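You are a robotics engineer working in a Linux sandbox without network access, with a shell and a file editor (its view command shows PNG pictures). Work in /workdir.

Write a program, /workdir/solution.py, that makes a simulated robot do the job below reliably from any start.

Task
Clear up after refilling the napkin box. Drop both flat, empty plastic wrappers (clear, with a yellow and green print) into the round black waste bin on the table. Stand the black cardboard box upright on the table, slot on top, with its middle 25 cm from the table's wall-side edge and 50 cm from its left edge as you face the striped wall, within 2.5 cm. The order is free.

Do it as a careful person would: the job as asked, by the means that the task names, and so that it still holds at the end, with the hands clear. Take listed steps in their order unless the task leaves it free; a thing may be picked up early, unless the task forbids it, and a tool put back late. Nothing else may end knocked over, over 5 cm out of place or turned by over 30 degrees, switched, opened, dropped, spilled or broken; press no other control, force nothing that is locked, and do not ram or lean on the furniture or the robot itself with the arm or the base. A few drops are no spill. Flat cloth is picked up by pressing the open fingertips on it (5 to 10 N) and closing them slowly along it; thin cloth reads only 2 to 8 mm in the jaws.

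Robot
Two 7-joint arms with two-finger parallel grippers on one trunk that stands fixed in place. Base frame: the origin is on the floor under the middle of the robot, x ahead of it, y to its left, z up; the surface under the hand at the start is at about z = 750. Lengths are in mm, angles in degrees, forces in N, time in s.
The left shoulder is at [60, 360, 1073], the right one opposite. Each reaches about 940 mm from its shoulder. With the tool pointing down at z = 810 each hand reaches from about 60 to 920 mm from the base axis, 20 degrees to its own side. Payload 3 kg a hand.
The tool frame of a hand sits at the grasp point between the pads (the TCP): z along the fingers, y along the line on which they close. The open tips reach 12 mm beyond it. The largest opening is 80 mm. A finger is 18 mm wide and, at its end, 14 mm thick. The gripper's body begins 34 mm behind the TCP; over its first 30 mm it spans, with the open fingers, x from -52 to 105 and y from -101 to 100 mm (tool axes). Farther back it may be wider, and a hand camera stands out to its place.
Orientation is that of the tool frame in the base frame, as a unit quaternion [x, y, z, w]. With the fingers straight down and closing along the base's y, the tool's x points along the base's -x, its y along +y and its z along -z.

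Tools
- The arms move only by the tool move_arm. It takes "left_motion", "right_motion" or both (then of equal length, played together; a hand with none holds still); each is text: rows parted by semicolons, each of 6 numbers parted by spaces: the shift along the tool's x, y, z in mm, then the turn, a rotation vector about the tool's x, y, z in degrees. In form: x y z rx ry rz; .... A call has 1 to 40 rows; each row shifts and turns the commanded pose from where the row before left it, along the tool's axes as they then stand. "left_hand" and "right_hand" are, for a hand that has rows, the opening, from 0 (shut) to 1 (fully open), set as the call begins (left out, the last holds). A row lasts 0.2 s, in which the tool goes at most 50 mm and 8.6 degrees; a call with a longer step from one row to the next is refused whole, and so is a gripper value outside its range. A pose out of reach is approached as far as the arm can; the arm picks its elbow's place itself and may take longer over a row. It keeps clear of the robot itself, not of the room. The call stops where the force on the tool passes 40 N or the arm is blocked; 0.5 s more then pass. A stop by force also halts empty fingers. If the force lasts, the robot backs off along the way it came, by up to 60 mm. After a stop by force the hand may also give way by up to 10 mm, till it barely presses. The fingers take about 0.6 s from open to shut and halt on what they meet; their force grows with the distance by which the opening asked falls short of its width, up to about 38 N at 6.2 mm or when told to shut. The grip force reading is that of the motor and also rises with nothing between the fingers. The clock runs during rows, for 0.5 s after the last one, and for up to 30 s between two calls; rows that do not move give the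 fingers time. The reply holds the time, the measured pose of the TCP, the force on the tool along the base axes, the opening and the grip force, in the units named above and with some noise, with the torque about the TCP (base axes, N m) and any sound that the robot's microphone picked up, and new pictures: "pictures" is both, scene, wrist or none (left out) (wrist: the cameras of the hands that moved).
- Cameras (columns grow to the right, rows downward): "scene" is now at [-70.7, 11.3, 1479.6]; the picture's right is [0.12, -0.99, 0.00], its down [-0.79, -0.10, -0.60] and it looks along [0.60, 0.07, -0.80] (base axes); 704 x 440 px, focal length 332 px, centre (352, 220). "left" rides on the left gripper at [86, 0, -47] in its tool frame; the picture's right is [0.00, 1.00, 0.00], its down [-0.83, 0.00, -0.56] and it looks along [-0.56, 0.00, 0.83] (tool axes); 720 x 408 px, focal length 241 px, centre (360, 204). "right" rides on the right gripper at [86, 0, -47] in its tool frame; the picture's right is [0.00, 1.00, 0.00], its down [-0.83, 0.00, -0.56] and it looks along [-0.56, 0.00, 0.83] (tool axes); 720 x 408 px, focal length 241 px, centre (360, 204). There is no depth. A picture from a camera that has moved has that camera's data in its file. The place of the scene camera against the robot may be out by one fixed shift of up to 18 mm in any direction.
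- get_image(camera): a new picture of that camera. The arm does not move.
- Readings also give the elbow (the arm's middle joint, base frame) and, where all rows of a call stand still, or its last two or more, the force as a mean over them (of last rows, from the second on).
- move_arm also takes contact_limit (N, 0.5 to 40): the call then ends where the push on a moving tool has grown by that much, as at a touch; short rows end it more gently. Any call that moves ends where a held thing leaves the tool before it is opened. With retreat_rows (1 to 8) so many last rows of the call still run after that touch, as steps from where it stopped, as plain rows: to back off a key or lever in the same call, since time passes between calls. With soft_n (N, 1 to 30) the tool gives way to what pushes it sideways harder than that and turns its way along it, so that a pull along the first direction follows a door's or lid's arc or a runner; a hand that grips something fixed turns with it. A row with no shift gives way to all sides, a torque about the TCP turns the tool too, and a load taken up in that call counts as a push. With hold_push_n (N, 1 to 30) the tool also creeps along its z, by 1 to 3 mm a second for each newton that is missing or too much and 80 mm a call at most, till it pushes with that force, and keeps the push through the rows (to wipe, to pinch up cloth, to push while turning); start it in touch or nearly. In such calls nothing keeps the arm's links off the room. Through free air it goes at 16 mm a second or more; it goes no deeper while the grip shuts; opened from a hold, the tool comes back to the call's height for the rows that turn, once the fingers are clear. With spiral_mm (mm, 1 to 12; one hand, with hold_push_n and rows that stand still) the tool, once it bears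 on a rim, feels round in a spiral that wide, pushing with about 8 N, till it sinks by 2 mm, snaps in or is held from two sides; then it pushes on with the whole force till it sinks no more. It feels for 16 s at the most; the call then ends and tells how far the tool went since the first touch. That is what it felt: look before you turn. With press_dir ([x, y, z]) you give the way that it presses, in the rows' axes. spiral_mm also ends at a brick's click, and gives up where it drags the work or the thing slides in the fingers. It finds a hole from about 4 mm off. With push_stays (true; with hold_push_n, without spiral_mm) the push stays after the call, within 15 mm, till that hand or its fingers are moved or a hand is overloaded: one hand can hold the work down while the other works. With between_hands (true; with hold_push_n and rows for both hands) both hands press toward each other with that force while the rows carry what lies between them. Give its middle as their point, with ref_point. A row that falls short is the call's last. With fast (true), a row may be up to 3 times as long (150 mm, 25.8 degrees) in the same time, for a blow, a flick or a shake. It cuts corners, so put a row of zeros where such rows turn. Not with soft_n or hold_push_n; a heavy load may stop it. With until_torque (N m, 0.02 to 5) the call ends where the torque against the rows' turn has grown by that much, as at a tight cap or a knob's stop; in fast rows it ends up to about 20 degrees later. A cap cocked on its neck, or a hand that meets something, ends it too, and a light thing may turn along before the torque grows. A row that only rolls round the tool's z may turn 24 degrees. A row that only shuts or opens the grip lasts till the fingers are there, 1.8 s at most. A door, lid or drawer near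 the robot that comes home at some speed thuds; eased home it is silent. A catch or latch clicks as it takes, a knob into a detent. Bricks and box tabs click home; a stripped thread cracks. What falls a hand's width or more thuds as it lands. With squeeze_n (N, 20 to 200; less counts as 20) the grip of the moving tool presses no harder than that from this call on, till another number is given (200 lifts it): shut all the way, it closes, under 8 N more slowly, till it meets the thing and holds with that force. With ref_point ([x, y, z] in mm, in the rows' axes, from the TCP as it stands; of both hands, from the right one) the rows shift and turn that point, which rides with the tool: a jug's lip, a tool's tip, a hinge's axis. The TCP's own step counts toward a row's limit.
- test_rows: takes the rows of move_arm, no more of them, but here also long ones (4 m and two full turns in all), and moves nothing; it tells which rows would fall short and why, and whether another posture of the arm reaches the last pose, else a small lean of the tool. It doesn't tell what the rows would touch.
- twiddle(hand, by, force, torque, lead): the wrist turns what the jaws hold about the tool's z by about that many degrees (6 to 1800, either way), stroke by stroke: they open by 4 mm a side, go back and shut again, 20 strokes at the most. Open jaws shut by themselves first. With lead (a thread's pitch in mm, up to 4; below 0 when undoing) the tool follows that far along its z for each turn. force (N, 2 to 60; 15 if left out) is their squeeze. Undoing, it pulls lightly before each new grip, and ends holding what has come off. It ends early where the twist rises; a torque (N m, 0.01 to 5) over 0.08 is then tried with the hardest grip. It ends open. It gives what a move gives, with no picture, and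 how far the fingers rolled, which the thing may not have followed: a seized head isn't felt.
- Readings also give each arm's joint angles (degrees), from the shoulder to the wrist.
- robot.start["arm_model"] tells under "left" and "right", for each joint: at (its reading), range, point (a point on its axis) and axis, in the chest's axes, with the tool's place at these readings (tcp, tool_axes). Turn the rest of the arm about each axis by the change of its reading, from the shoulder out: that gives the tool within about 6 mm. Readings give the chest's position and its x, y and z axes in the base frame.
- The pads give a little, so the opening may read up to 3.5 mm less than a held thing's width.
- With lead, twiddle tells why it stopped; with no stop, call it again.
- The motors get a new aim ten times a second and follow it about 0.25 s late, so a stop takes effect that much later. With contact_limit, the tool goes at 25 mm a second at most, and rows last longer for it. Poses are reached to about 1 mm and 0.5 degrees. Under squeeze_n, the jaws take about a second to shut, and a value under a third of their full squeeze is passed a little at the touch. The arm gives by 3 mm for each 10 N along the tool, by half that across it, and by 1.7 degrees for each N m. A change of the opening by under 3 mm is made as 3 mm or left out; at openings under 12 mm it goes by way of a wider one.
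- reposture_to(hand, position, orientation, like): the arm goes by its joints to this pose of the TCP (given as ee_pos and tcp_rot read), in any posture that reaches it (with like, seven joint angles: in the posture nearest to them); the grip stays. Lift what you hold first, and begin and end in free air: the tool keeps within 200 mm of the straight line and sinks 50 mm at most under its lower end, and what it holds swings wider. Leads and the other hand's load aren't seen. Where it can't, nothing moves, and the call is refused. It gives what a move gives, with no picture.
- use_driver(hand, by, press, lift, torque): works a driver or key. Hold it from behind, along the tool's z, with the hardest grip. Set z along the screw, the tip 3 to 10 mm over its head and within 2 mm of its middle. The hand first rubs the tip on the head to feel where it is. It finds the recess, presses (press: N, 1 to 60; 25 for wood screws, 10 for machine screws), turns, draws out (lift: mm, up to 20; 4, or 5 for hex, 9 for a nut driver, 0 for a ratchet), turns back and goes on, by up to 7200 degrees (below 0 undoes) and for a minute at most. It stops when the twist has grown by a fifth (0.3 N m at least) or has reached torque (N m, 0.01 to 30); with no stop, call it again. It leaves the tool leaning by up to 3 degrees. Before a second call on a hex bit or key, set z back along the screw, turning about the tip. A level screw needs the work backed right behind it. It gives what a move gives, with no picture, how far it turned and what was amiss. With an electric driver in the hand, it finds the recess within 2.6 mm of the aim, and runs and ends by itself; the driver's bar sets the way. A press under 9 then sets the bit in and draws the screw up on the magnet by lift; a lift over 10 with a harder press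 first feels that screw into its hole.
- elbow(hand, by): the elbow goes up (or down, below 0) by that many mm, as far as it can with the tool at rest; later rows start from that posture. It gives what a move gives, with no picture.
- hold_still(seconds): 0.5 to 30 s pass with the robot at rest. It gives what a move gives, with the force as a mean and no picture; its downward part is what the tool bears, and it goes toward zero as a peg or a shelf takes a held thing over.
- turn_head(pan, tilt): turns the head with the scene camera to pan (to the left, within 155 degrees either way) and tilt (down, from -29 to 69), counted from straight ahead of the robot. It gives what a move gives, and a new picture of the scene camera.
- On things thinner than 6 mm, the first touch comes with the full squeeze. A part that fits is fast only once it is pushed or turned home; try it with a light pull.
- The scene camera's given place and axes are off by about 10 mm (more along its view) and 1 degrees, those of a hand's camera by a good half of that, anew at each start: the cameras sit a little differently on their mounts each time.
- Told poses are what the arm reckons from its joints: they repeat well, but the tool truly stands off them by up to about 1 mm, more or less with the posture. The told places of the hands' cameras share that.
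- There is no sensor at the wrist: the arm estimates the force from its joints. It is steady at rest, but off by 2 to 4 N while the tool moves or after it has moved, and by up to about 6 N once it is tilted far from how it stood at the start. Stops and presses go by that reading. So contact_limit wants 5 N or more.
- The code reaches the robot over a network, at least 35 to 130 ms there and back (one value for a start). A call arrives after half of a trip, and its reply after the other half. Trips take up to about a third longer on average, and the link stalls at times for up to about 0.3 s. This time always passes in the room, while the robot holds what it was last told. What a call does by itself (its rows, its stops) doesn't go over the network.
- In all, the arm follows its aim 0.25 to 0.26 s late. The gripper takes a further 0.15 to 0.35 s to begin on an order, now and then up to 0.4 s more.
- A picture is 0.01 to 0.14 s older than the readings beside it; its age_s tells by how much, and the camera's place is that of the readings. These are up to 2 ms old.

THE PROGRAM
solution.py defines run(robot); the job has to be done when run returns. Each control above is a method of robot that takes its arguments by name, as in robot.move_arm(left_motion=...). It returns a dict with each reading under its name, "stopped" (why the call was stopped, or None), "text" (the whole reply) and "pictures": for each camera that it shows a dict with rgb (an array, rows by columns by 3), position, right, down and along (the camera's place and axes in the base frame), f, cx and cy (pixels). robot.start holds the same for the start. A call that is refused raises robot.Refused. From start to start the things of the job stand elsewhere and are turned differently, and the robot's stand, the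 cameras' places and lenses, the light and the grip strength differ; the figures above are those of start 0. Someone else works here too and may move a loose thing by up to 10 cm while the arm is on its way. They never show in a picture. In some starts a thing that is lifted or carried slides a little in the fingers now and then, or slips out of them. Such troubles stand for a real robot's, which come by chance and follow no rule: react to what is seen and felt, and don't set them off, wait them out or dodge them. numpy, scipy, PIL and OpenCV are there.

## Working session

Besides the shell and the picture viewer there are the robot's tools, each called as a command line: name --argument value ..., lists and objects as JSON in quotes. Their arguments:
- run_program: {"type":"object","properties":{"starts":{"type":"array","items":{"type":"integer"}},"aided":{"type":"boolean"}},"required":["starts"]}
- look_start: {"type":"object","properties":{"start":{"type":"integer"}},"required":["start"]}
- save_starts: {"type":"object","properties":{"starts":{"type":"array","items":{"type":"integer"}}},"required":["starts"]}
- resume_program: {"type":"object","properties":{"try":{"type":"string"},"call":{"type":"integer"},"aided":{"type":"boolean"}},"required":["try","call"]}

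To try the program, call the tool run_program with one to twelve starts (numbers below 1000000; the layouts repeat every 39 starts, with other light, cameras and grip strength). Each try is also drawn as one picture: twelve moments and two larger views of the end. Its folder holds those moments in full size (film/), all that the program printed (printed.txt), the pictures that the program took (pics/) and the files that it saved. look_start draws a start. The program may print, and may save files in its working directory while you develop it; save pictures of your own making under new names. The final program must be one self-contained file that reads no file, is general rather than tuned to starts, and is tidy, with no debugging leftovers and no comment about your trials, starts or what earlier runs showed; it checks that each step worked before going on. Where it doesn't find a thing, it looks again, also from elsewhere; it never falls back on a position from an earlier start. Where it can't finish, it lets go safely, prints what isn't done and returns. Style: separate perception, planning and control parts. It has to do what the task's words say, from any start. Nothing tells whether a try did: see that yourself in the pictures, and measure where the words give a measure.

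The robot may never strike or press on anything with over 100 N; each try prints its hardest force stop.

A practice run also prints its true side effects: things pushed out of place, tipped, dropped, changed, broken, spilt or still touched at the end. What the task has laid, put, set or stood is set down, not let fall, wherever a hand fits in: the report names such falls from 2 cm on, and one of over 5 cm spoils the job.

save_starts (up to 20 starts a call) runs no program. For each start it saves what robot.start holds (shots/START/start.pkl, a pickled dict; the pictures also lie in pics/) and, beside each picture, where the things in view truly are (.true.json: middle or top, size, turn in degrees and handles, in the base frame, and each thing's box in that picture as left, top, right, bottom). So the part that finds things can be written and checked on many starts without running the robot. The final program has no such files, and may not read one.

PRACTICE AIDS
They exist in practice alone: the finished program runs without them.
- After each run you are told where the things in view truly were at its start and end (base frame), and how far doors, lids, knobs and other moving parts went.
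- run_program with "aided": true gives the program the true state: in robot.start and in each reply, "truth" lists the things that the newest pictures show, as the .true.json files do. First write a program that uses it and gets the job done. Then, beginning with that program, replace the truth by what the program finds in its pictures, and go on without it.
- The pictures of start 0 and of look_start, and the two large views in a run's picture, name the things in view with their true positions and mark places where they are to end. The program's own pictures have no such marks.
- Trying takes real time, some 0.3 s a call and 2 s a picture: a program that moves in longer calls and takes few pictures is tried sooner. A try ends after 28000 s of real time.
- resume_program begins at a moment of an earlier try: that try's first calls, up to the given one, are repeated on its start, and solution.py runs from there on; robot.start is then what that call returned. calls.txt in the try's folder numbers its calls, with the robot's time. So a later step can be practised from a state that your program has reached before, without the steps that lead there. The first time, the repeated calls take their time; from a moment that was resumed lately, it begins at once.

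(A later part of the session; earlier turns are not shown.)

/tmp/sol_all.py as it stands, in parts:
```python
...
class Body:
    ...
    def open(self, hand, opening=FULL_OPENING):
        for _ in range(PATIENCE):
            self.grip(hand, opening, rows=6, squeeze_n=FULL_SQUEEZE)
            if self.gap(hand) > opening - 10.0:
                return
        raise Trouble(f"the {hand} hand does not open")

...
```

run_program --starts '[165,166,167,168,169,170,171,172,173,174,175,176]'

```text
start 165: the program ran to its end; ended at 177 s after 98 calls; force stops 0; side effects: none; picture: runs/072_start165/film.png
truly, at the start (base frame, mm): spare 12-napkin pack wrapper middle [411.0, 479.0, 753.0]; waste bin middle [667.0, -192.0, 883.0], turned -73.0 degrees; 36-napkin pack wrapper middle [641.0, 490.0, 759.0]; slotted cardboard box middle [709.0, 49.0, 791.0], turned 0.0 degrees; table top [750.0, 120.0, 750.0], turned -90.0 degrees
truly, at the end (base frame, mm): waste bin middle [667.0, -192.0, 883.0], turned -73.0 degrees; slotted cardboard box middle [768.0, 248.0, 791.0], turned 0.0 degrees; table top [750.0, 120.0, 750.0], turned -90.0 degrees
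truly, parts that move: box end flap turns from 0 (shut) to 90 (open) degrees: 0 at the start, 0 to 0 on the way, -0 at the end; tuck tab turns from 0 (shut) to 80 (open) degrees: 3.1 at the start, 3.1 to 3.1 on the way, 3.1 at the end; front dust flap turns from 0 (shut) to 120 (open) degrees: 1.5 at the start, 1.5 to 1.5 on the way, 1.5 at the end
Done.

start 166: the program ran to its end; ended at 172 s after 98 calls; force stops 0; side effects: none; picture: runs/072_start166/film.png
truly, at the start (base frame, mm): spare 12-napkin pack wrapper middle [361.0, 429.0, 753.0]; waste bin middle [461.0, -224.0, 883.0], turned -91.0 degrees; 36-napkin pack wrapper middle [591.0, 440.0, 759.0]; slotted cardboard box middle [420.0, 35.0, 791.0], turned 0.0 degrees; table top [700.0, 71.0, 750.0], turned -90.0 degrees
truly, at the end (base frame, mm): waste bin middle [461.0, -224.0, 883.0], turned -91.0 degrees; 36-napkin pack wrapper middle [450.0, -213.0, 826.0]; slotted cardboard box middle [719.0, 197.0, 791.0], turned 0.0 degrees; table top [700.0, 71.0, 750.0], turned -90.0 degrees
truly, parts that move: box end flap turns from 0 (shut) to 90 (open) degrees: 0 at the start, 0 to 0 on the way, 0 at the end
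Done.

start 167: the program ran to its end; ended at 175 s after 98 calls; force stops 0; side effects: none; picture: runs/072_start167/film.png
truly, at the start (base frame, mm): spare 12-napkin pack wrapper middle [361.0, 429.0, 753.0]; waste bin middle [464.0, -210.0, 883.0], turned 173.0 degrees; 36-napkin pack wrapper middle [591.0, 440.0, 759.0]; slotted cardboard box middle [501.0, 15.0, 791.0], turned 0.0 degrees; table top [700.0, 70.0, 750.0], turned -90.0 degrees; artificial rose bunch middle [752.0, 5.0, 879.0], turned -90.0 degrees
truly, at the end (base frame, mm): waste bin middle [464.0, -210.0, 883.0], turned 173.0 degrees; 36-napkin pack wrapper middle [467.0, -198.0, 812.0]; slotted cardboard box middle [723.0, 199.0, 791.0], turned 0.0 degrees; table top [700.0, 70.0, 750.0], turned -90.0 degrees
truly, parts that move: box end flap turns from 0 (shut) to 90 (open) degrees: 0 at the start, 0 to 0 on the way, -0 at the end; front dust flap turns from 0 (shut) to 120 (open) degrees: 1.5 at the start, 1.5 to 1.5 on the way, 1.5 at the end
Done.

start 168: the program ran to its end; ended at 230 s after 127 calls; force stops 0; side effects: none; picture: runs/072_start168/film.png
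truly, at the start (base frame, mm): spare 12-napkin pack wrapper middle [411.0, 429.0, 753.0]; waste bin middle [568.0, -223.0, 883.0], turned 155.0 degrees; 36-napkin pack wrapper middle [641.0, 440.0, 759.0]; slotted cardboard box middle [598.0, 141.0, 791.0], turned 0.0 degrees; table top [750.0, 71.0, 750.0], turned -90.0 degrees
truly, at the end (base frame, mm): waste bin middle [568.0, -223.0, 883.0], turned 155.0 degrees; slotted cardboard box middle [767.0, 198.0, 791.0], turned 0.0 degrees; table top [750.0, 71.0, 750.0], turned -90.0 degrees
truly, parts that move: box end flap turns from 0 (shut) to 90 (open) degrees: 0 at the start, 0 to 0 on the way, -0 at the end; tuck tab turns from 0 (shut) to 80 (open) degrees: 3.1 at the start, 3.1 to 3.1 on the way, 3.1 at the end; front dust flap turns from 0 (shut) to 120 (open) degrees: 1.5 at the start, 1.5 to 1.5 on the way, 1.5 at the end
Done.

start 169: the program ran to its end; ended at 181 s after 98 calls; force stops 0; side effects: none; picture: runs/072_start169/film.png
truly, at the start (base frame, mm): spare 12-napkin pack wrapper middle [361.0, 379.0, 753.0]; waste bin middle [351.0, -270.0, 883.0], turned -90.0 degrees; 36-napkin pack wrapper middle [591.0, 390.0, 759.0]; slotted cardboard box middle [323.0, 24.0, 791.0], turned 0.0 degrees; table top [700.0, 20.0, 750.0], turned -90.0 degrees; artificial rose bunch middle [699.0, -45.0, 879.0], turned -90.0 degrees
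truly, at the end (base frame, mm): waste bin middle [351.0, -270.0, 883.0], turned -90.0 degrees; 36-napkin pack wrapper middle [346.0, -266.0, 828.0]; slotted cardboard box middle [718.0, 146.0, 791.0], turned 0.0 degrees; table top [700.0, 20.0, 750.0], turned -90.0 degrees
truly, parts that move: box end flap turns from 0 (shut) to 90 (open) degrees: 0 at the start, 0 to 0 on the way, -0 at the end
Done.

start 170: the program ran to its end; ended at 174 s after 98 calls; force stops 0; side effects: none; picture: runs/072_start170/film.png
truly, at the start (base frame, mm): spare 12-napkin pack wrapper middle [361.0, 479.0, 753.0]; waste bin middle [509.0, -54.0, 883.0], turned -160.0 degrees; 36-napkin pack wrapper middle [591.0, 490.0, 759.0]; slotted cardboard box middle [497.0, 282.0, 791.0], turned 0.0 degrees; table top [700.0, 121.0, 750.0], turned -90.0 degrees; tuck tab middle [415.0, 282.0, 829.0], turned to 3.1 degrees (shut 0.0, open 80.0)
truly, at the end (base frame, mm): waste bin middle [509.0, -54.0, 883.0], turned -160.0 degrees; 36-napkin pack wrapper middle [513.0, -45.0, 829.0]; slotted cardboard box middle [719.0, 247.0, 791.0], turned -1.0 degrees; table top [700.0, 121.0, 750.0], turned -90.0 degrees
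truly, parts that move: tuck tab turns from 0 (shut) to 80 (open) degrees: 3.1 at the start, 3.1 to 3.1 on the way, 3.1 at the end; box end flap turns from 0 (shut) to 90 (open) degrees: 0 at the start, 0 to 0 on the way, -0 at the end
Done.

start 171: the program ran to its end; ended at 217 s after 132 calls; force stops 0; side effects: none; picture: runs/072_start171/film.png
truly, at the start (base frame, mm): spare 12-napkin pack wrapper middle [361.0, 479.0, 753.0]; waste bin middle [343.0, -170.0, 883.0], turned -90.0 degrees; 36-napkin pack wrapper middle [591.0, 490.0, 759.0]; slotted cardboard box middle [266.0, 126.0, 791.0], turned 0.0 degrees; table top [700.0, 121.0, 750.0], turned -90.0 degrees; artificial rose bunch middle [691.0, 56.0, 879.0], turned -90.0 degrees
truly, at the end (base frame, mm): waste bin middle [343.0, -170.0, 883.0], turned -90.0 degrees; 36-napkin pack wrapper middle [328.0, -174.0, 858.0]; slotted cardboard box middle [719.0, 248.0, 791.0], turned -1.0 degrees; table top [700.0, 121.0, 750.0], turned -90.0 degrees
truly, parts that move: box end flap turns from 0 (shut) to 90 (open) degrees: 0 at the start, 0 to 0.2 on the way, 0.2 at the end; tuck tab turns from 0 (shut) to 80 (open) degrees: 3.1 at the start, 3 to 3.1 on the way, 3 at the end; front dust flap turns from 0 (shut) to 120 (open) degrees: 1.6 at the start, 1.6 to 1.6 on the way, 1.6 at the end
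Trouble (box): the fingers did not go into the slot
Done.

start 172: the program ran to its end; ended at 179 s after 98 calls; force stops 0; side effects: none; picture: runs/072_start172/film.png
truly, at the start (base frame, mm): spare 12-napkin pack wrapper middle [361.0, 479.0, 753.0]; waste bin middle [364.0, -170.0, 883.0], turned -90.0 degrees; 36-napkin pack wrapper middle [591.0, 490.0, 759.0]; slotted cardboard box middle [377.0, 32.0, 791.0], turned 0.0 degrees; table top [700.0, 120.0, 750.0], turned -90.0 degrees
truly, at the end (base frame, mm): waste bin middle [364.0, -170.0, 883.0], turned -90.0 degrees; 36-napkin pack wrapper middle [355.0, -170.0, 803.0]; slotted cardboard box middle [720.0, 247.0, 791.0], turned 0.0 degrees; table top [700.0, 120.0, 750.0], turned -90.0 degrees
truly, parts that move: box end flap turns from 0 (shut) to 90 (open) degrees: 0 at the start, 0 to 0 on the way, -0 at the end; front dust flap turns from 0 (shut) to 120 (open) degrees: 1.5 at the start, 1.5 to 1.5 on the way, 1.5 at the end; tuck tab turns from 0 (shut) to 80 (open) degrees: 3.1 at the start, 3.1 to 3.1 on the way, 3.1 at the end
Done.

start 173: the program ran to its end; ended at 202 s after 117 calls; force stops 0; side effects: none; picture: runs/072_start173/film.png
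truly, at the start (base frame, mm): spare 12-napkin pack wrapper middle [361.0, 429.0, 753.0]; waste bin middle [465.0, -124.0, 883.0], turned -27.0 degrees; 36-napkin pack wrapper middle [591.0, 440.0, 759.0]; slotted cardboard box middle [334.0, 232.0, 791.0], turned 0.0 degrees; table top [700.0, 70.0, 750.0], turned -90.0 degrees
truly, at the end (base frame, mm): waste bin middle [465.0, -124.0, 883.0], turned -27.0 degrees; 36-napkin pack wrapper middle [465.0, -124.0, 836.0]; slotted cardboard box middle [719.0, 198.0, 791.0], turned 0.0 degrees; table top [700.0, 70.0, 750.0], turned -90.0 degrees
truly, parts that move: box end flap turns from 0 (shut) to 90 (open) degrees: 0 at the start, 0 to 0 on the way, -0 at the end; tuck tab turns from 0 (shut) to 80 (open) degrees: 3.1 at the start, 3.1 to 3.1 on the way, 3.1 at the end
Done.

start 174: the program ran to its end; ended at 171 s after 98 calls; force stops 0; side effects: none; picture: runs/072_start174/film.png
truly, at the start (base frame, mm): spare 12-napkin pack wrapper middle [411.0, 479.0, 753.0]; waste bin middle [531.0, -203.0, 883.0], turned -77.0 degrees; 36-napkin pack wrapper middle [641.0, 490.0, 759.0]; slotted cardboard box middle [433.0, 216.0, 791.0], turned 0.0 degrees; table top [750.0, 121.0, 750.0], turned -90.0 degrees
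truly, at the end (base frame, mm): waste bin middle [531.0, -203.0, 883.0], turned -77.0 degrees; slotted cardboard box middle [769.0, 247.0, 791.0], turned 0.0 degrees; table top [750.0, 121.0, 750.0], turned -90.0 degrees
truly, parts that move: tuck tab turns from 0 (shut) to 80 (open) degrees: 3.1 at the start, 3.1 to 3.1 on the way, 3.1 at the end; box end flap turns from 0 (shut) to 90 (open) degrees: 0 at the start, 0 to 0 on the way, -0 at the end
Done.

start 175: the program ran to its end; ended at 168 s after 98 calls; force stops 0; side effects: none; picture: runs/072_start175/film.png
truly, at the start (base frame, mm): spare 12-napkin pack wrapper middle [361.0, 479.0, 753.0]; waste bin middle [457.0, -197.0, 883.0], turned -79.0 degrees; 36-napkin pack wrapper middle [591.0, 490.0, 759.0]; slotted cardboard box middle [515.0, 274.0, 791.0], turned 0.0 degrees; table top [700.0, 120.0, 750.0], turned -90.0 degrees
truly, at the end (base frame, mm): waste bin middle [457.0, -197.0, 883.0], turned -79.0 degrees; 36-napkin pack wrapper middle [449.0, -194.0, 821.0]; slotted cardboard box middle [722.0, 250.0, 791.0], turned 0.0 degrees; table top [700.0, 120.0, 750.0], turned -90.0 degrees
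truly, parts that move: tuck tab turns from 0 (shut) to 80 (open) degrees: 3.1 at the start, 3.1 to 3.1 on the way, 3.1 at the end; box end flap turns from 0 (shut) to 90 (open) degrees: 0 at the start, 0 to 0 on the way, -0 at the end; front dust flap turns from 0 (shut) to 120 (open) degrees: 1.5 at the start, 1.5 to 1.5 on the way, 1.5 at the end
Done.

start 176: the program ran to its end; ended at 173 s after 98 calls; force stops 0; side effects: none; picture: runs/072_start176/film.png
truly, at the start (base frame, mm): spare 12-napkin pack wrapper middle [411.0, 479.0, 753.0]; waste bin middle [529.0, -175.0, 883.0], turned 101.0 degrees; 36-napkin pack wrapper middle [641.0, 490.0, 759.0]; slotted cardboard box middle [413.0, 275.0, 791.0], turned 0.0 degrees; table top [750.0, 120.0, 750.0], turned -90.0 degrees
truly, at the end (base frame, mm): waste bin middle [529.0, -175.0, 883.0], turned 101.0 degrees; 36-napkin pack wrapper middle [529.0, -170.0, 857.0]; slotted cardboard box middle [771.0, 249.0, 791.0], turned 0.0 degrees; table top [750.0, 120.0, 750.0], turned -90.0 degrees
truly, parts that move: box end flap turns from 0 (shut) to 90 (open) degrees: 0 at the start, 0 to 0 on the way, -0 at the end
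Done.
```

run_program --starts '[177,178,179]'

```text
start 177: the program ran to its end; ended at 237 s after 114 calls; force stops 0; side effects: none; picture: runs/073_start177/film.png
truly, at the start (base frame, mm): spare 12-napkin pack wrapper middle [361.0, 479.0, 753.0]; waste bin middle [499.0, -203.0, 883.0], turned 179.0 degrees; 36-napkin pack wrapper middle [591.0, 490.0, 759.0]; slotted cardboard box middle [333.0, 171.0, 791.0], turned 0.0 degrees; table top [700.0, 120.0, 750.0], turned -90.0 degrees
truly, at the end (base frame, mm): waste bin middle [499.0, -203.0, 883.0], turned 179.0 degrees; 36-napkin pack wrapper middle [503.0, -192.0, 791.0]; slotted cardboard box middle [718.0, 247.0, 791.0], turned -1.0 degrees; table top [700.0, 120.0, 750.0], turned -90.0 degrees
truly, parts that move: box end flap turns from 0 (shut) to 90 (open) degrees: 0 at the start, 0 to 0 on the way, -0 at the end; front dust flap turns from 0 (shut) to 120 (open) degrees: 1.5 at the start, 1.5 to 1.5 on the way, 1.5 at the end
Done.

start 178: the program ran to its end; ended at 196 s after 116 calls; force stops 0; side effects: none; picture: runs/073_start178/film.png
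truly, at the start (base frame, mm): spare 12-napkin pack wrapper middle [361.0, 479.0, 753.0]; waste bin middle [482.0, -169.0, 883.0], turned 180.0 degrees; 36-napkin pack wrapper middle [591.0, 490.0, 759.0]; slotted cardboard box middle [321.0, 243.0, 791.0], turned 0.0 degrees; table top [700.0, 120.0, 750.0], turned -90.0 degrees
truly, at the end (base frame, mm): waste bin middle [482.0, -169.0, 883.0], turned 180.0 degrees; 36-napkin pack wrapper middle [470.0, -160.0, 836.0]; slotted cardboard box middle [720.0, 248.0, 791.0], turned 0.0 degrees; table top [700.0, 120.0, 750.0], turned -90.0 degrees
truly, parts that move: box end flap turns from 0 (shut) to 90 (open) degrees: 0 at the start, 0 to 0 on the way, -0 at the end; tuck tab turns from 0 (shut) to 80 (open) degrees: 3.1 at the start, 3.1 to 3.1 on the way, 3.1 at the end; front dust flap turns from 0 (shut) to 120 (open) degrees: 1.5 at the start, 1.5 to 1.5 on the way, 1.5 at the end
Done.

start 179: the program ran to its end; ended at 169 s after 98 calls; force stops 0; side effects: none; picture: runs/073_start179/film.png
truly, at the start (base frame, mm): spare 12-napkin pack wrapper middle [361.0, 429.0, 753.0]; waste bin middle [462.0, -122.0, 883.0], turned -118.0 degrees; 36-napkin pack wrapper middle [591.0, 440.0, 759.0]; slotted cardboard box middle [500.0, 219.0, 791.0], turned 0.0 degrees; table top [700.0, 71.0, 750.0], turned -90.0 degrees; artificial rose bunch middle [754.0, 6.0, 879.0], turned -90.0 degrees
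truly, at the end (base frame, mm): waste bin middle [462.0, -122.0, 883.0], turned -118.0 degrees; 36-napkin pack wrapper middle [452.0, -114.0, 818.0]; slotted cardboard box middle [722.0, 197.0, 791.0], turned -1.0 degrees; table top [700.0, 71.0, 750.0], turned -90.0 degrees
truly, parts that move: box end flap turns from 0 (shut) to 90 (open) degrees: 0 at the start, 0 to 0 on the way, -0 at the end; front dust flap turns from 0 (shut) to 120 (open) degrees: 1.5 at the start, 1.5 to 1.5 on the way, 1.5 at the end; tuck tab turns from 0 (shut) to 80 (open) degrees: 3.1 at the start, 3.1 to 3.1 on the way, 3.1 at the end
Done.
```

```bash
cd /workdir && python3 - <<'E'
from PIL import Image, ImageDraw
import glob,os
S=list(range(153,180))
sheet=Image.new('RGB',(7*260,4*400))
for i,s in enumerate(S):
    d=glob.glob(f'runs/07[123]_start{s}')[0]
    fs=sorted(glob.glob(d+'/pics/*.png'),key=lambda f:int(os.path.basename(f).split('_')[0]))
    l=[f for f in fs if 'left' in f][-1]; r=[f for f in fs if 'right' in f][-1]
    im=Image.open(r).convert('RGB').crop((190,0,450,254)); ImageDraw.Draw(im).text((4,4),str(s),fill=(255,0,255))
    sheet.paste(im,(i%7*260,i//7*400))
    sheet.paste(Image.open(l).convert('RGB').resize((260,146)),(i%7*260,i//7*400+254))
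sheet.save('view/end071.png')
E
```

```text
(no output)
```

View /workdir/view/end071.png

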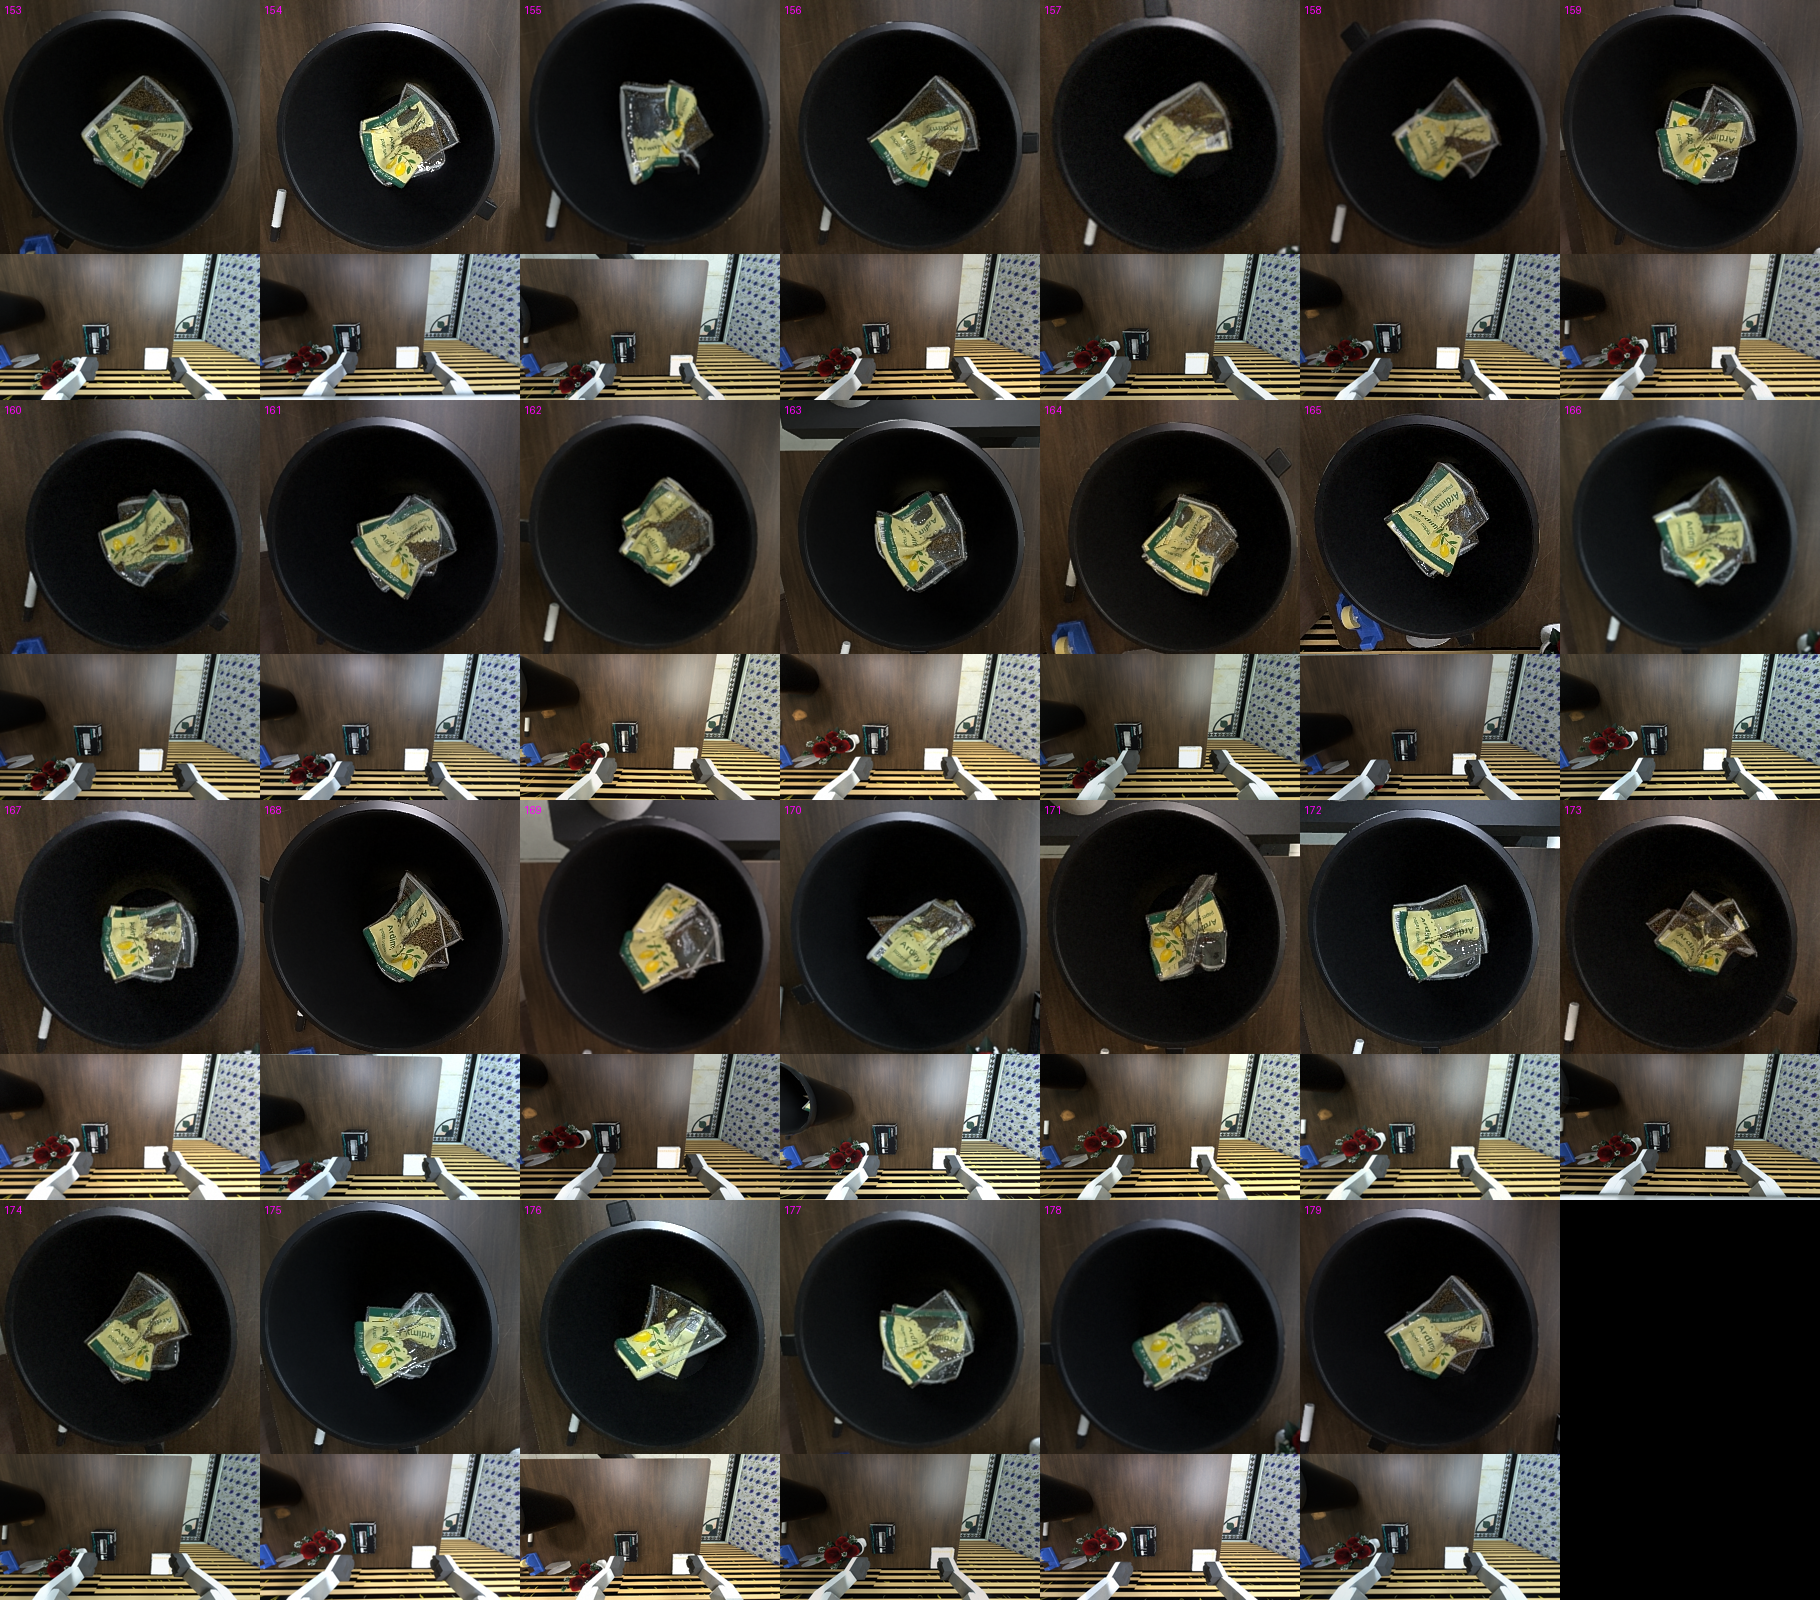

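View /workdir/runs/072_start171/film.png

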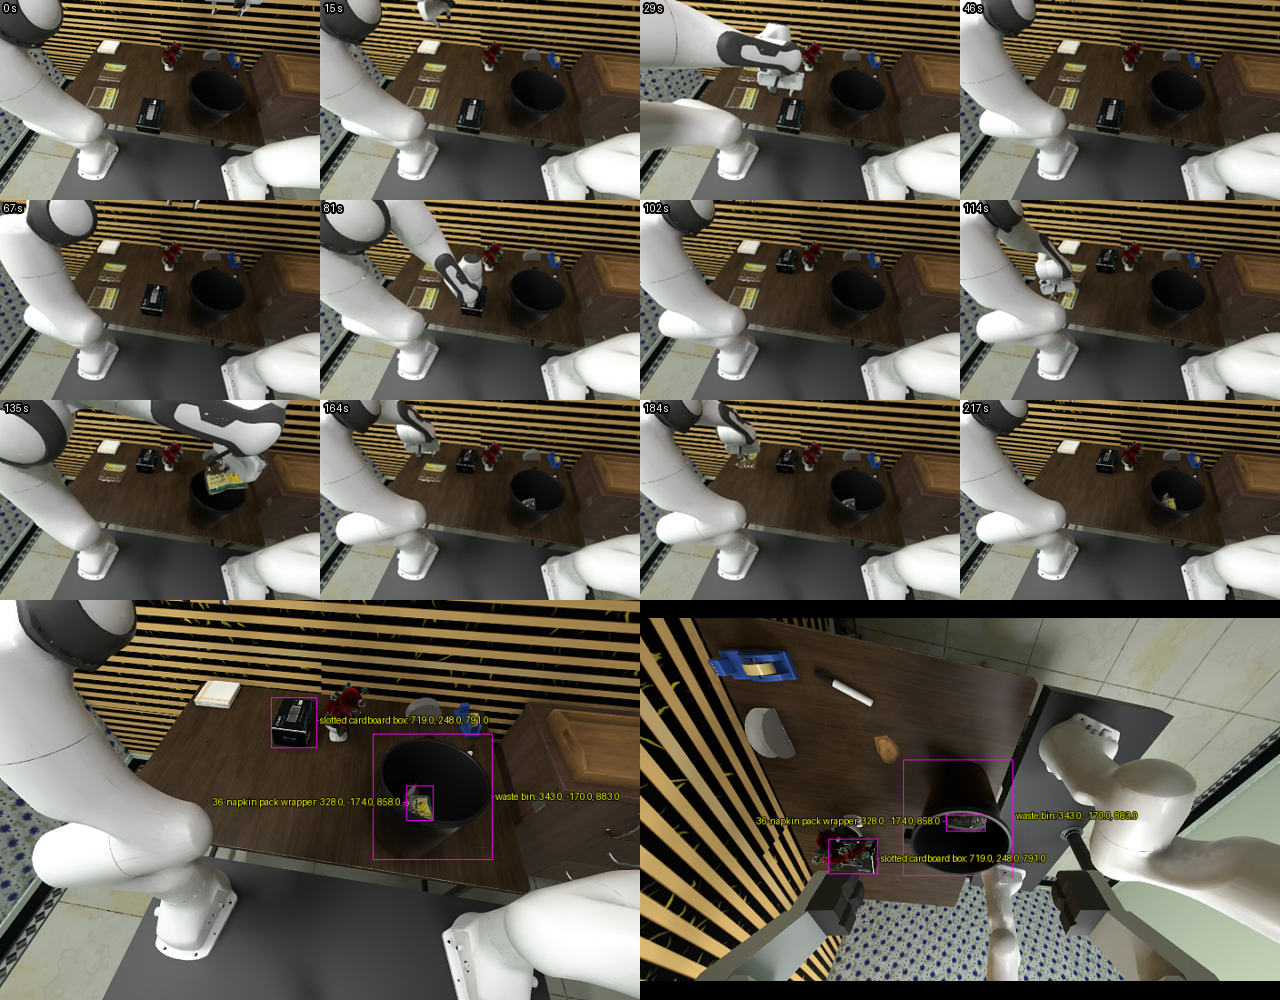

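View /workdir/runs/071_start155/film.png

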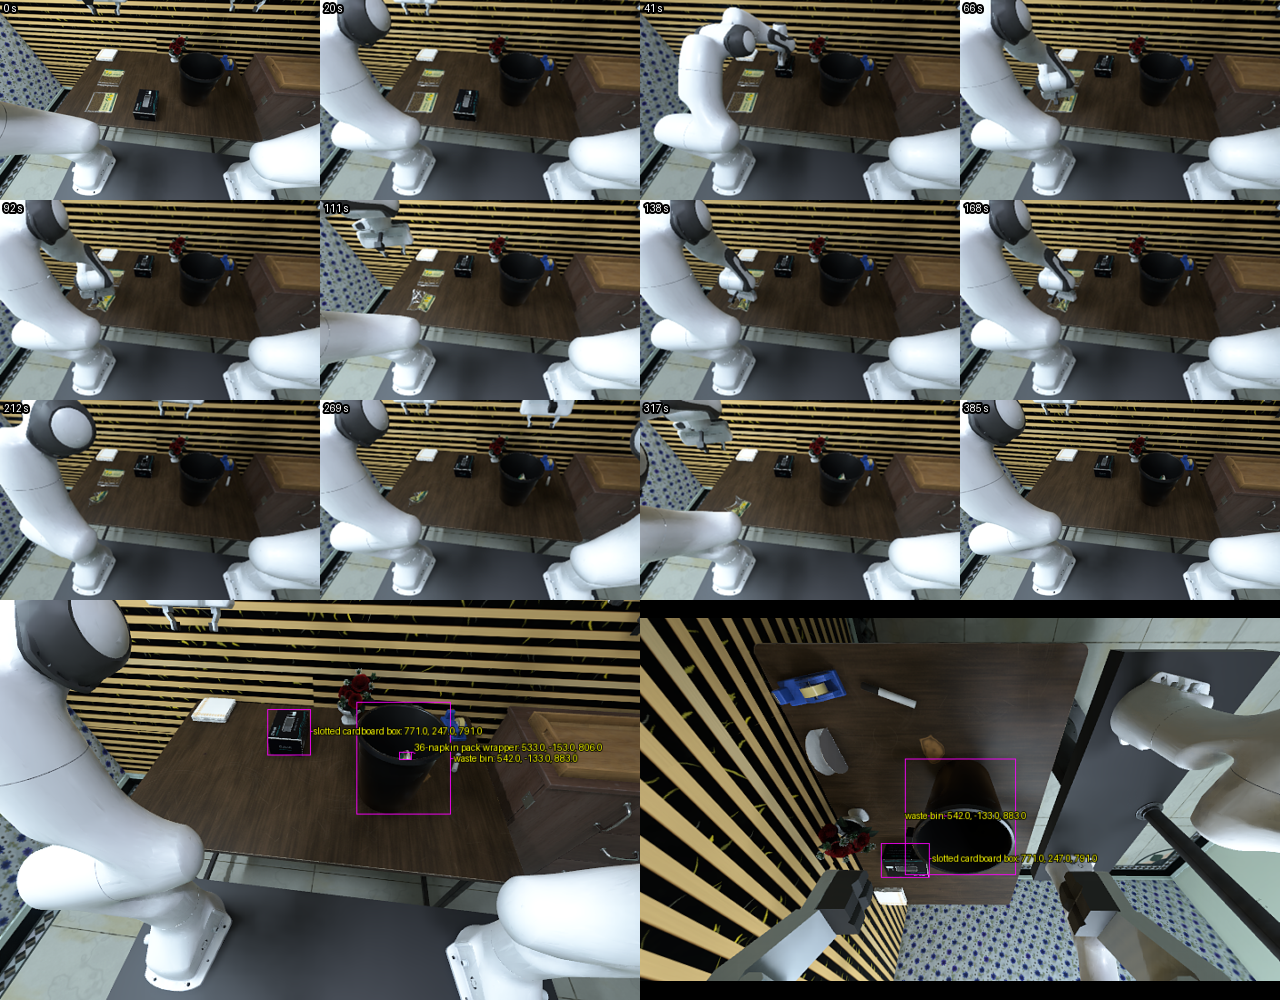

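```bash
cd /workdir && python3 - <<'E'
from PIL import Image
ims=[Image.open(f'runs/{r}/film.png').convert('RGB').crop((0,0,1280,600)) for r in ('071_start160','072_start168','073_start177')]
s=Image.new('RGB',(1280,1800))
for i,im in enumerate(ims): s.paste(im,(0,600*i))
s.save('view/three.png')
E
for r in 071_start155 071_start160 072_start168 073_start177; do echo $r; awk '{printf "%s%s ", int($2), ($4=="move_arm"?"":"i")}' runs/$r/calls.txt; echo; done
cmp solution.py runs/073_start179/solution.py && cmp solution.py runs/070_start141/solution.py && echo same; grep -nE "open\(|truth|import os|pickle|json" solution.py | grep -v "body.open\|self.open\|def open"
```

```text
071_start155
0i 3 6 6i 9 9i 14 14i 17 17i 19i 27 27i 27i 29 29i 29i 30 33 33i 35 41 44 46 47 52 52i 54 54i 54i 58 58i 60 61 64 66 68 73 78 80 82 84 86 88 89 92 94 96 97 100 102 104 106 107 110 113 113i 116 116i 116i 120 120i 122 123 127 130 131 133 138 143 148 152 157 162 167 173 178 179 181 184 186 188 189 191 193 195 197 199 201 203 206 208 212 212i 215 215i 215i 219 219i 220 222 226 227 230 231 234 235 237 239 241 243 244 244i 247 250 250i 251 251i 254 257 259 261 261i 264 264i 264i 269 269i 270 270i 274 278 278i 282 282i 284 287 291 292 293 294 299 304 307 308 310 312 313 316 320 320i 323 323i 323i 327 327i 331 331i 332 334 337 338 341 342 345 347 348 350 352 354 355 355i 358 360 361i 362 362i 365 367 369 372 372i 375 375i 375i 379 379i 381 381i 384 
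071_start160
0i 3 5 5i 8 8i 14 14i 17 17i 19i 27 27i 27i 29 29i 29i 31 33 34i 35 41 44 46 47 52 52i 55 55i 55i 59 59i 61 62 66 67 70 71 73 75 77 79 81 82 85 88 88i 91 92i 92i 96 96i 97 99 102 103 105 109 113 117 121 125 128 132 136 140 144 148 151 155 159 163 167 171 174 178 182 186 190 193 197 201 205 209 213 218 222 226 230 235 240 241 249 252 252 255 257 259 261 262 265 268 268i 271 272i 272i 276 277i 278 280 283 284 287 288 291 293 295 297 299 301 302 302i 305 308 308i 309 309i 313 315 318 320 320i 323 323i 324i 328 328i 330 330i 333 338 338i 339 341 344 345 349 350 353 355 357 359 361 363 364 364i 367 370 370i 372 372i 375 378 380 382 382i 385 385i 385i 390 390i 391 392i 395 
072_start168
0i 3 5 5i 8 9i 14 14i 17 17i 20i 29 29i 29i 31 31i 31i 32 35 36i 37 40 44 45 46 51 51i 54 54i 54i 58 58i 60 61 64 66 69 70 73 75 77 78 80 82 84 86 88 90 92 93 95 98 99 101 103 105 107 109 111 113 115 116 118 120 122 124 126 128 130 132 134 135 137 139 139i 142 145 145i 147 147i 150 152 154 157 157i 160 160i 160i 164 164i 166 166i 170 173 173i 174 176 180 181 185 186 189 191 193 195 197 198 200 200i 203 206 206i 207 207i 210 213 215 217 217i 220 220i 220i 225 225i 226 226i 230 
073_start177
0i 3 6 6i 9 9i 14 14i 17 17i 20i 28 28i 28i 30 30i 30i 31 34 34i 36 42 46 47 48 53 53i 56 56i 56i 60 60i 61 63 66 67 69 73 78 81 86 89 93 97 101 104 108 112 116 120 124 128 132 133 138 140 142 143 145 147 148 148i 151 154 154i 155 155i 158 161 163 165 165i 168 168i 168i 173 173i 174 174i 178 182 182i 183 185 188 189 193 194 197 199 201 202 204 206 207 207i 210 213 213i 215 215i 218 220 222 225 225i 228 228i 228i 232 232i 233 233i 237 
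same
```

View /workdir/view/three.png

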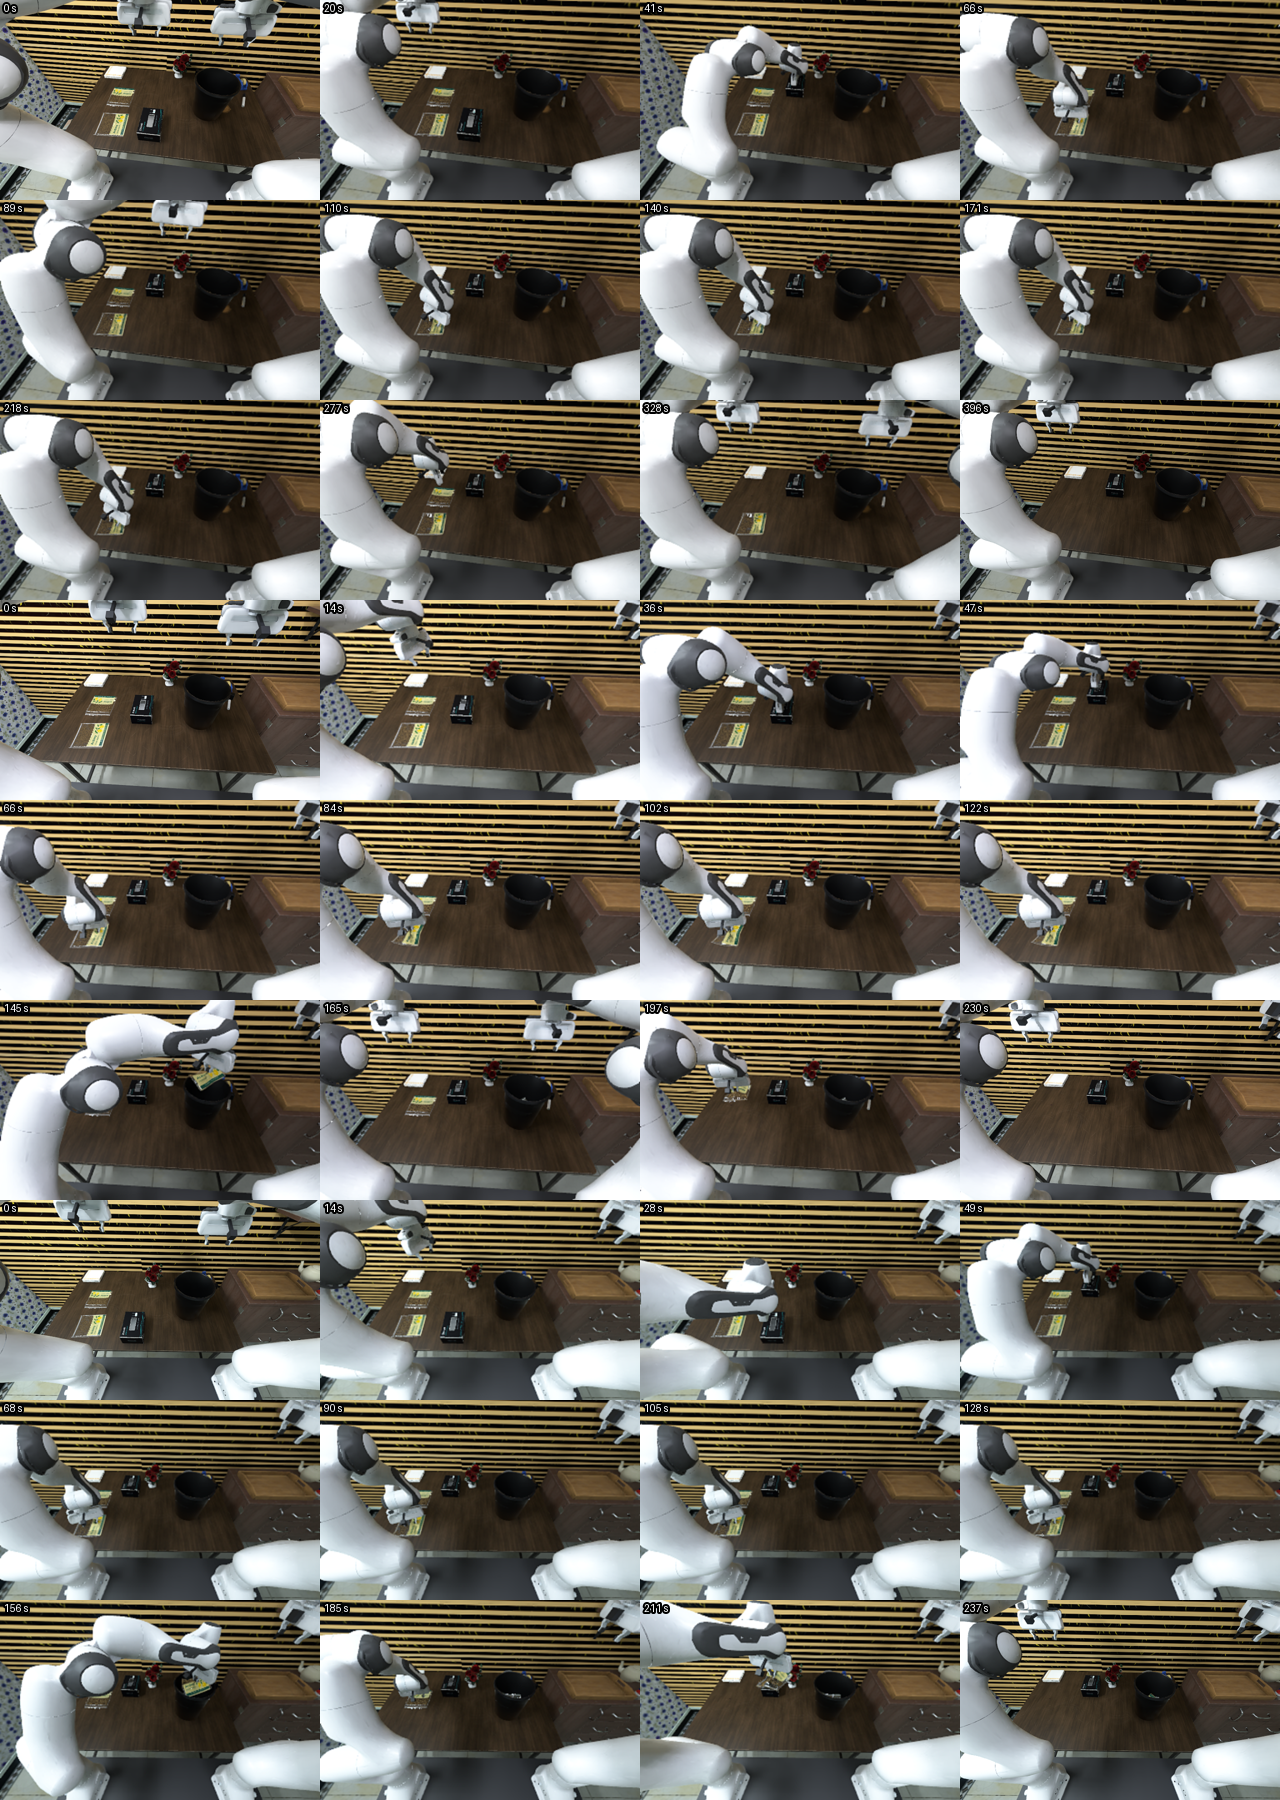

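```bash
cd /workdir && ls runs/073_start177/film && python3 - <<'E'
from PIL import Image
import glob,os
d='runs/073_start177'
fs=sorted(glob.glob(d+'/pics/*right.png'),key=lambda f:int(os.path.basename(f).split('_')[0]))
s=Image.new('RGB',(1440,816))
s.paste(Image.open(d+'/film.png').convert('RGB').crop((0,600,1280,1000)),(0,0))
for i,f in enumerate(fs[-2:]): s.paste(Image.open(f).convert('RGB'),(720*i,408))
s.save('view/e177.png')
E
```

```text
00_0s.png
01_14s.png
02_28s.png
03_49s.png
04_68s.png
05_90s.png
06_105s.png
07_128s.png
08_156s.png
09_185s.png
10_211s.png
11_237s.png
```

View /workdir/view/e177.png

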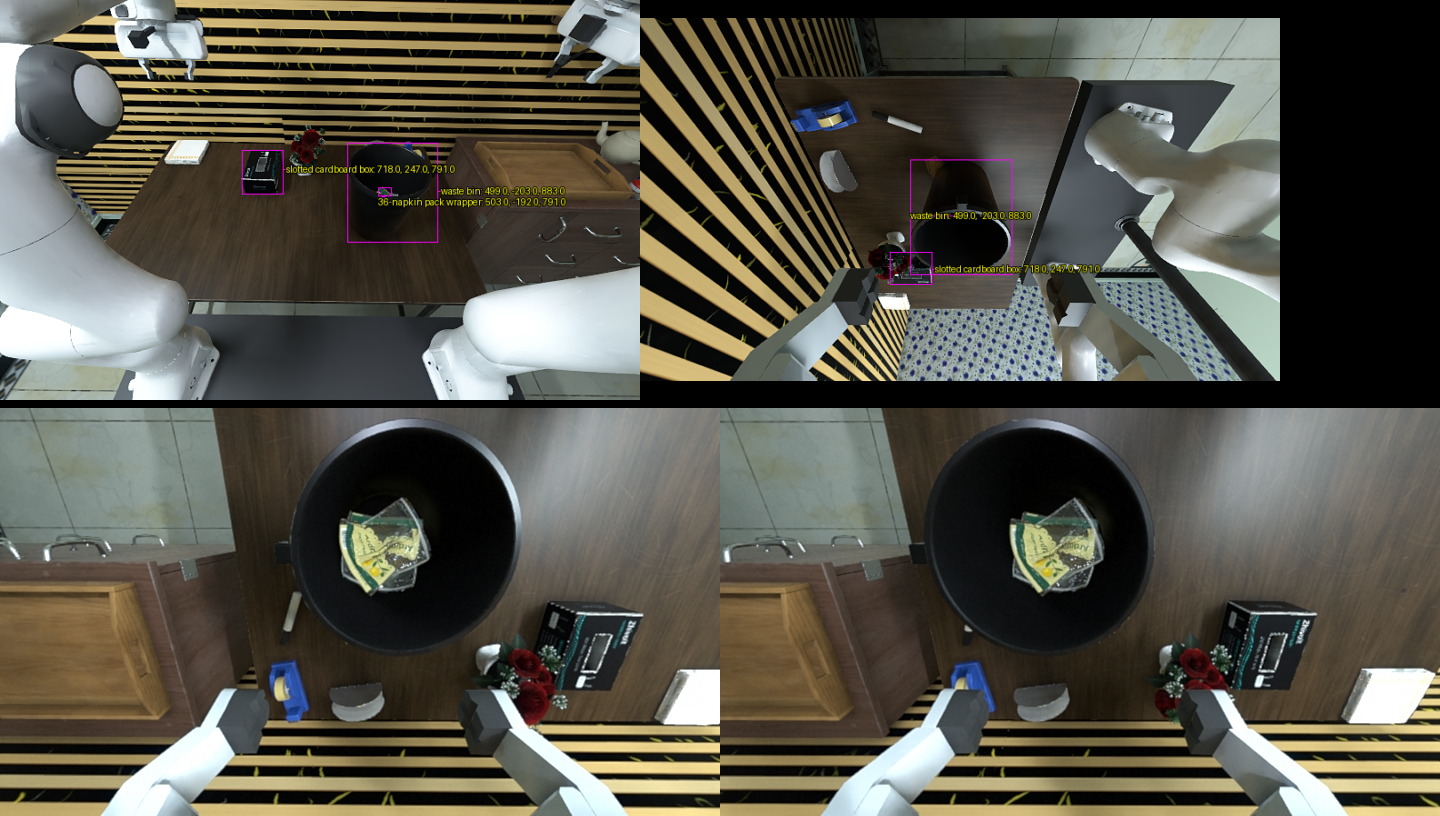

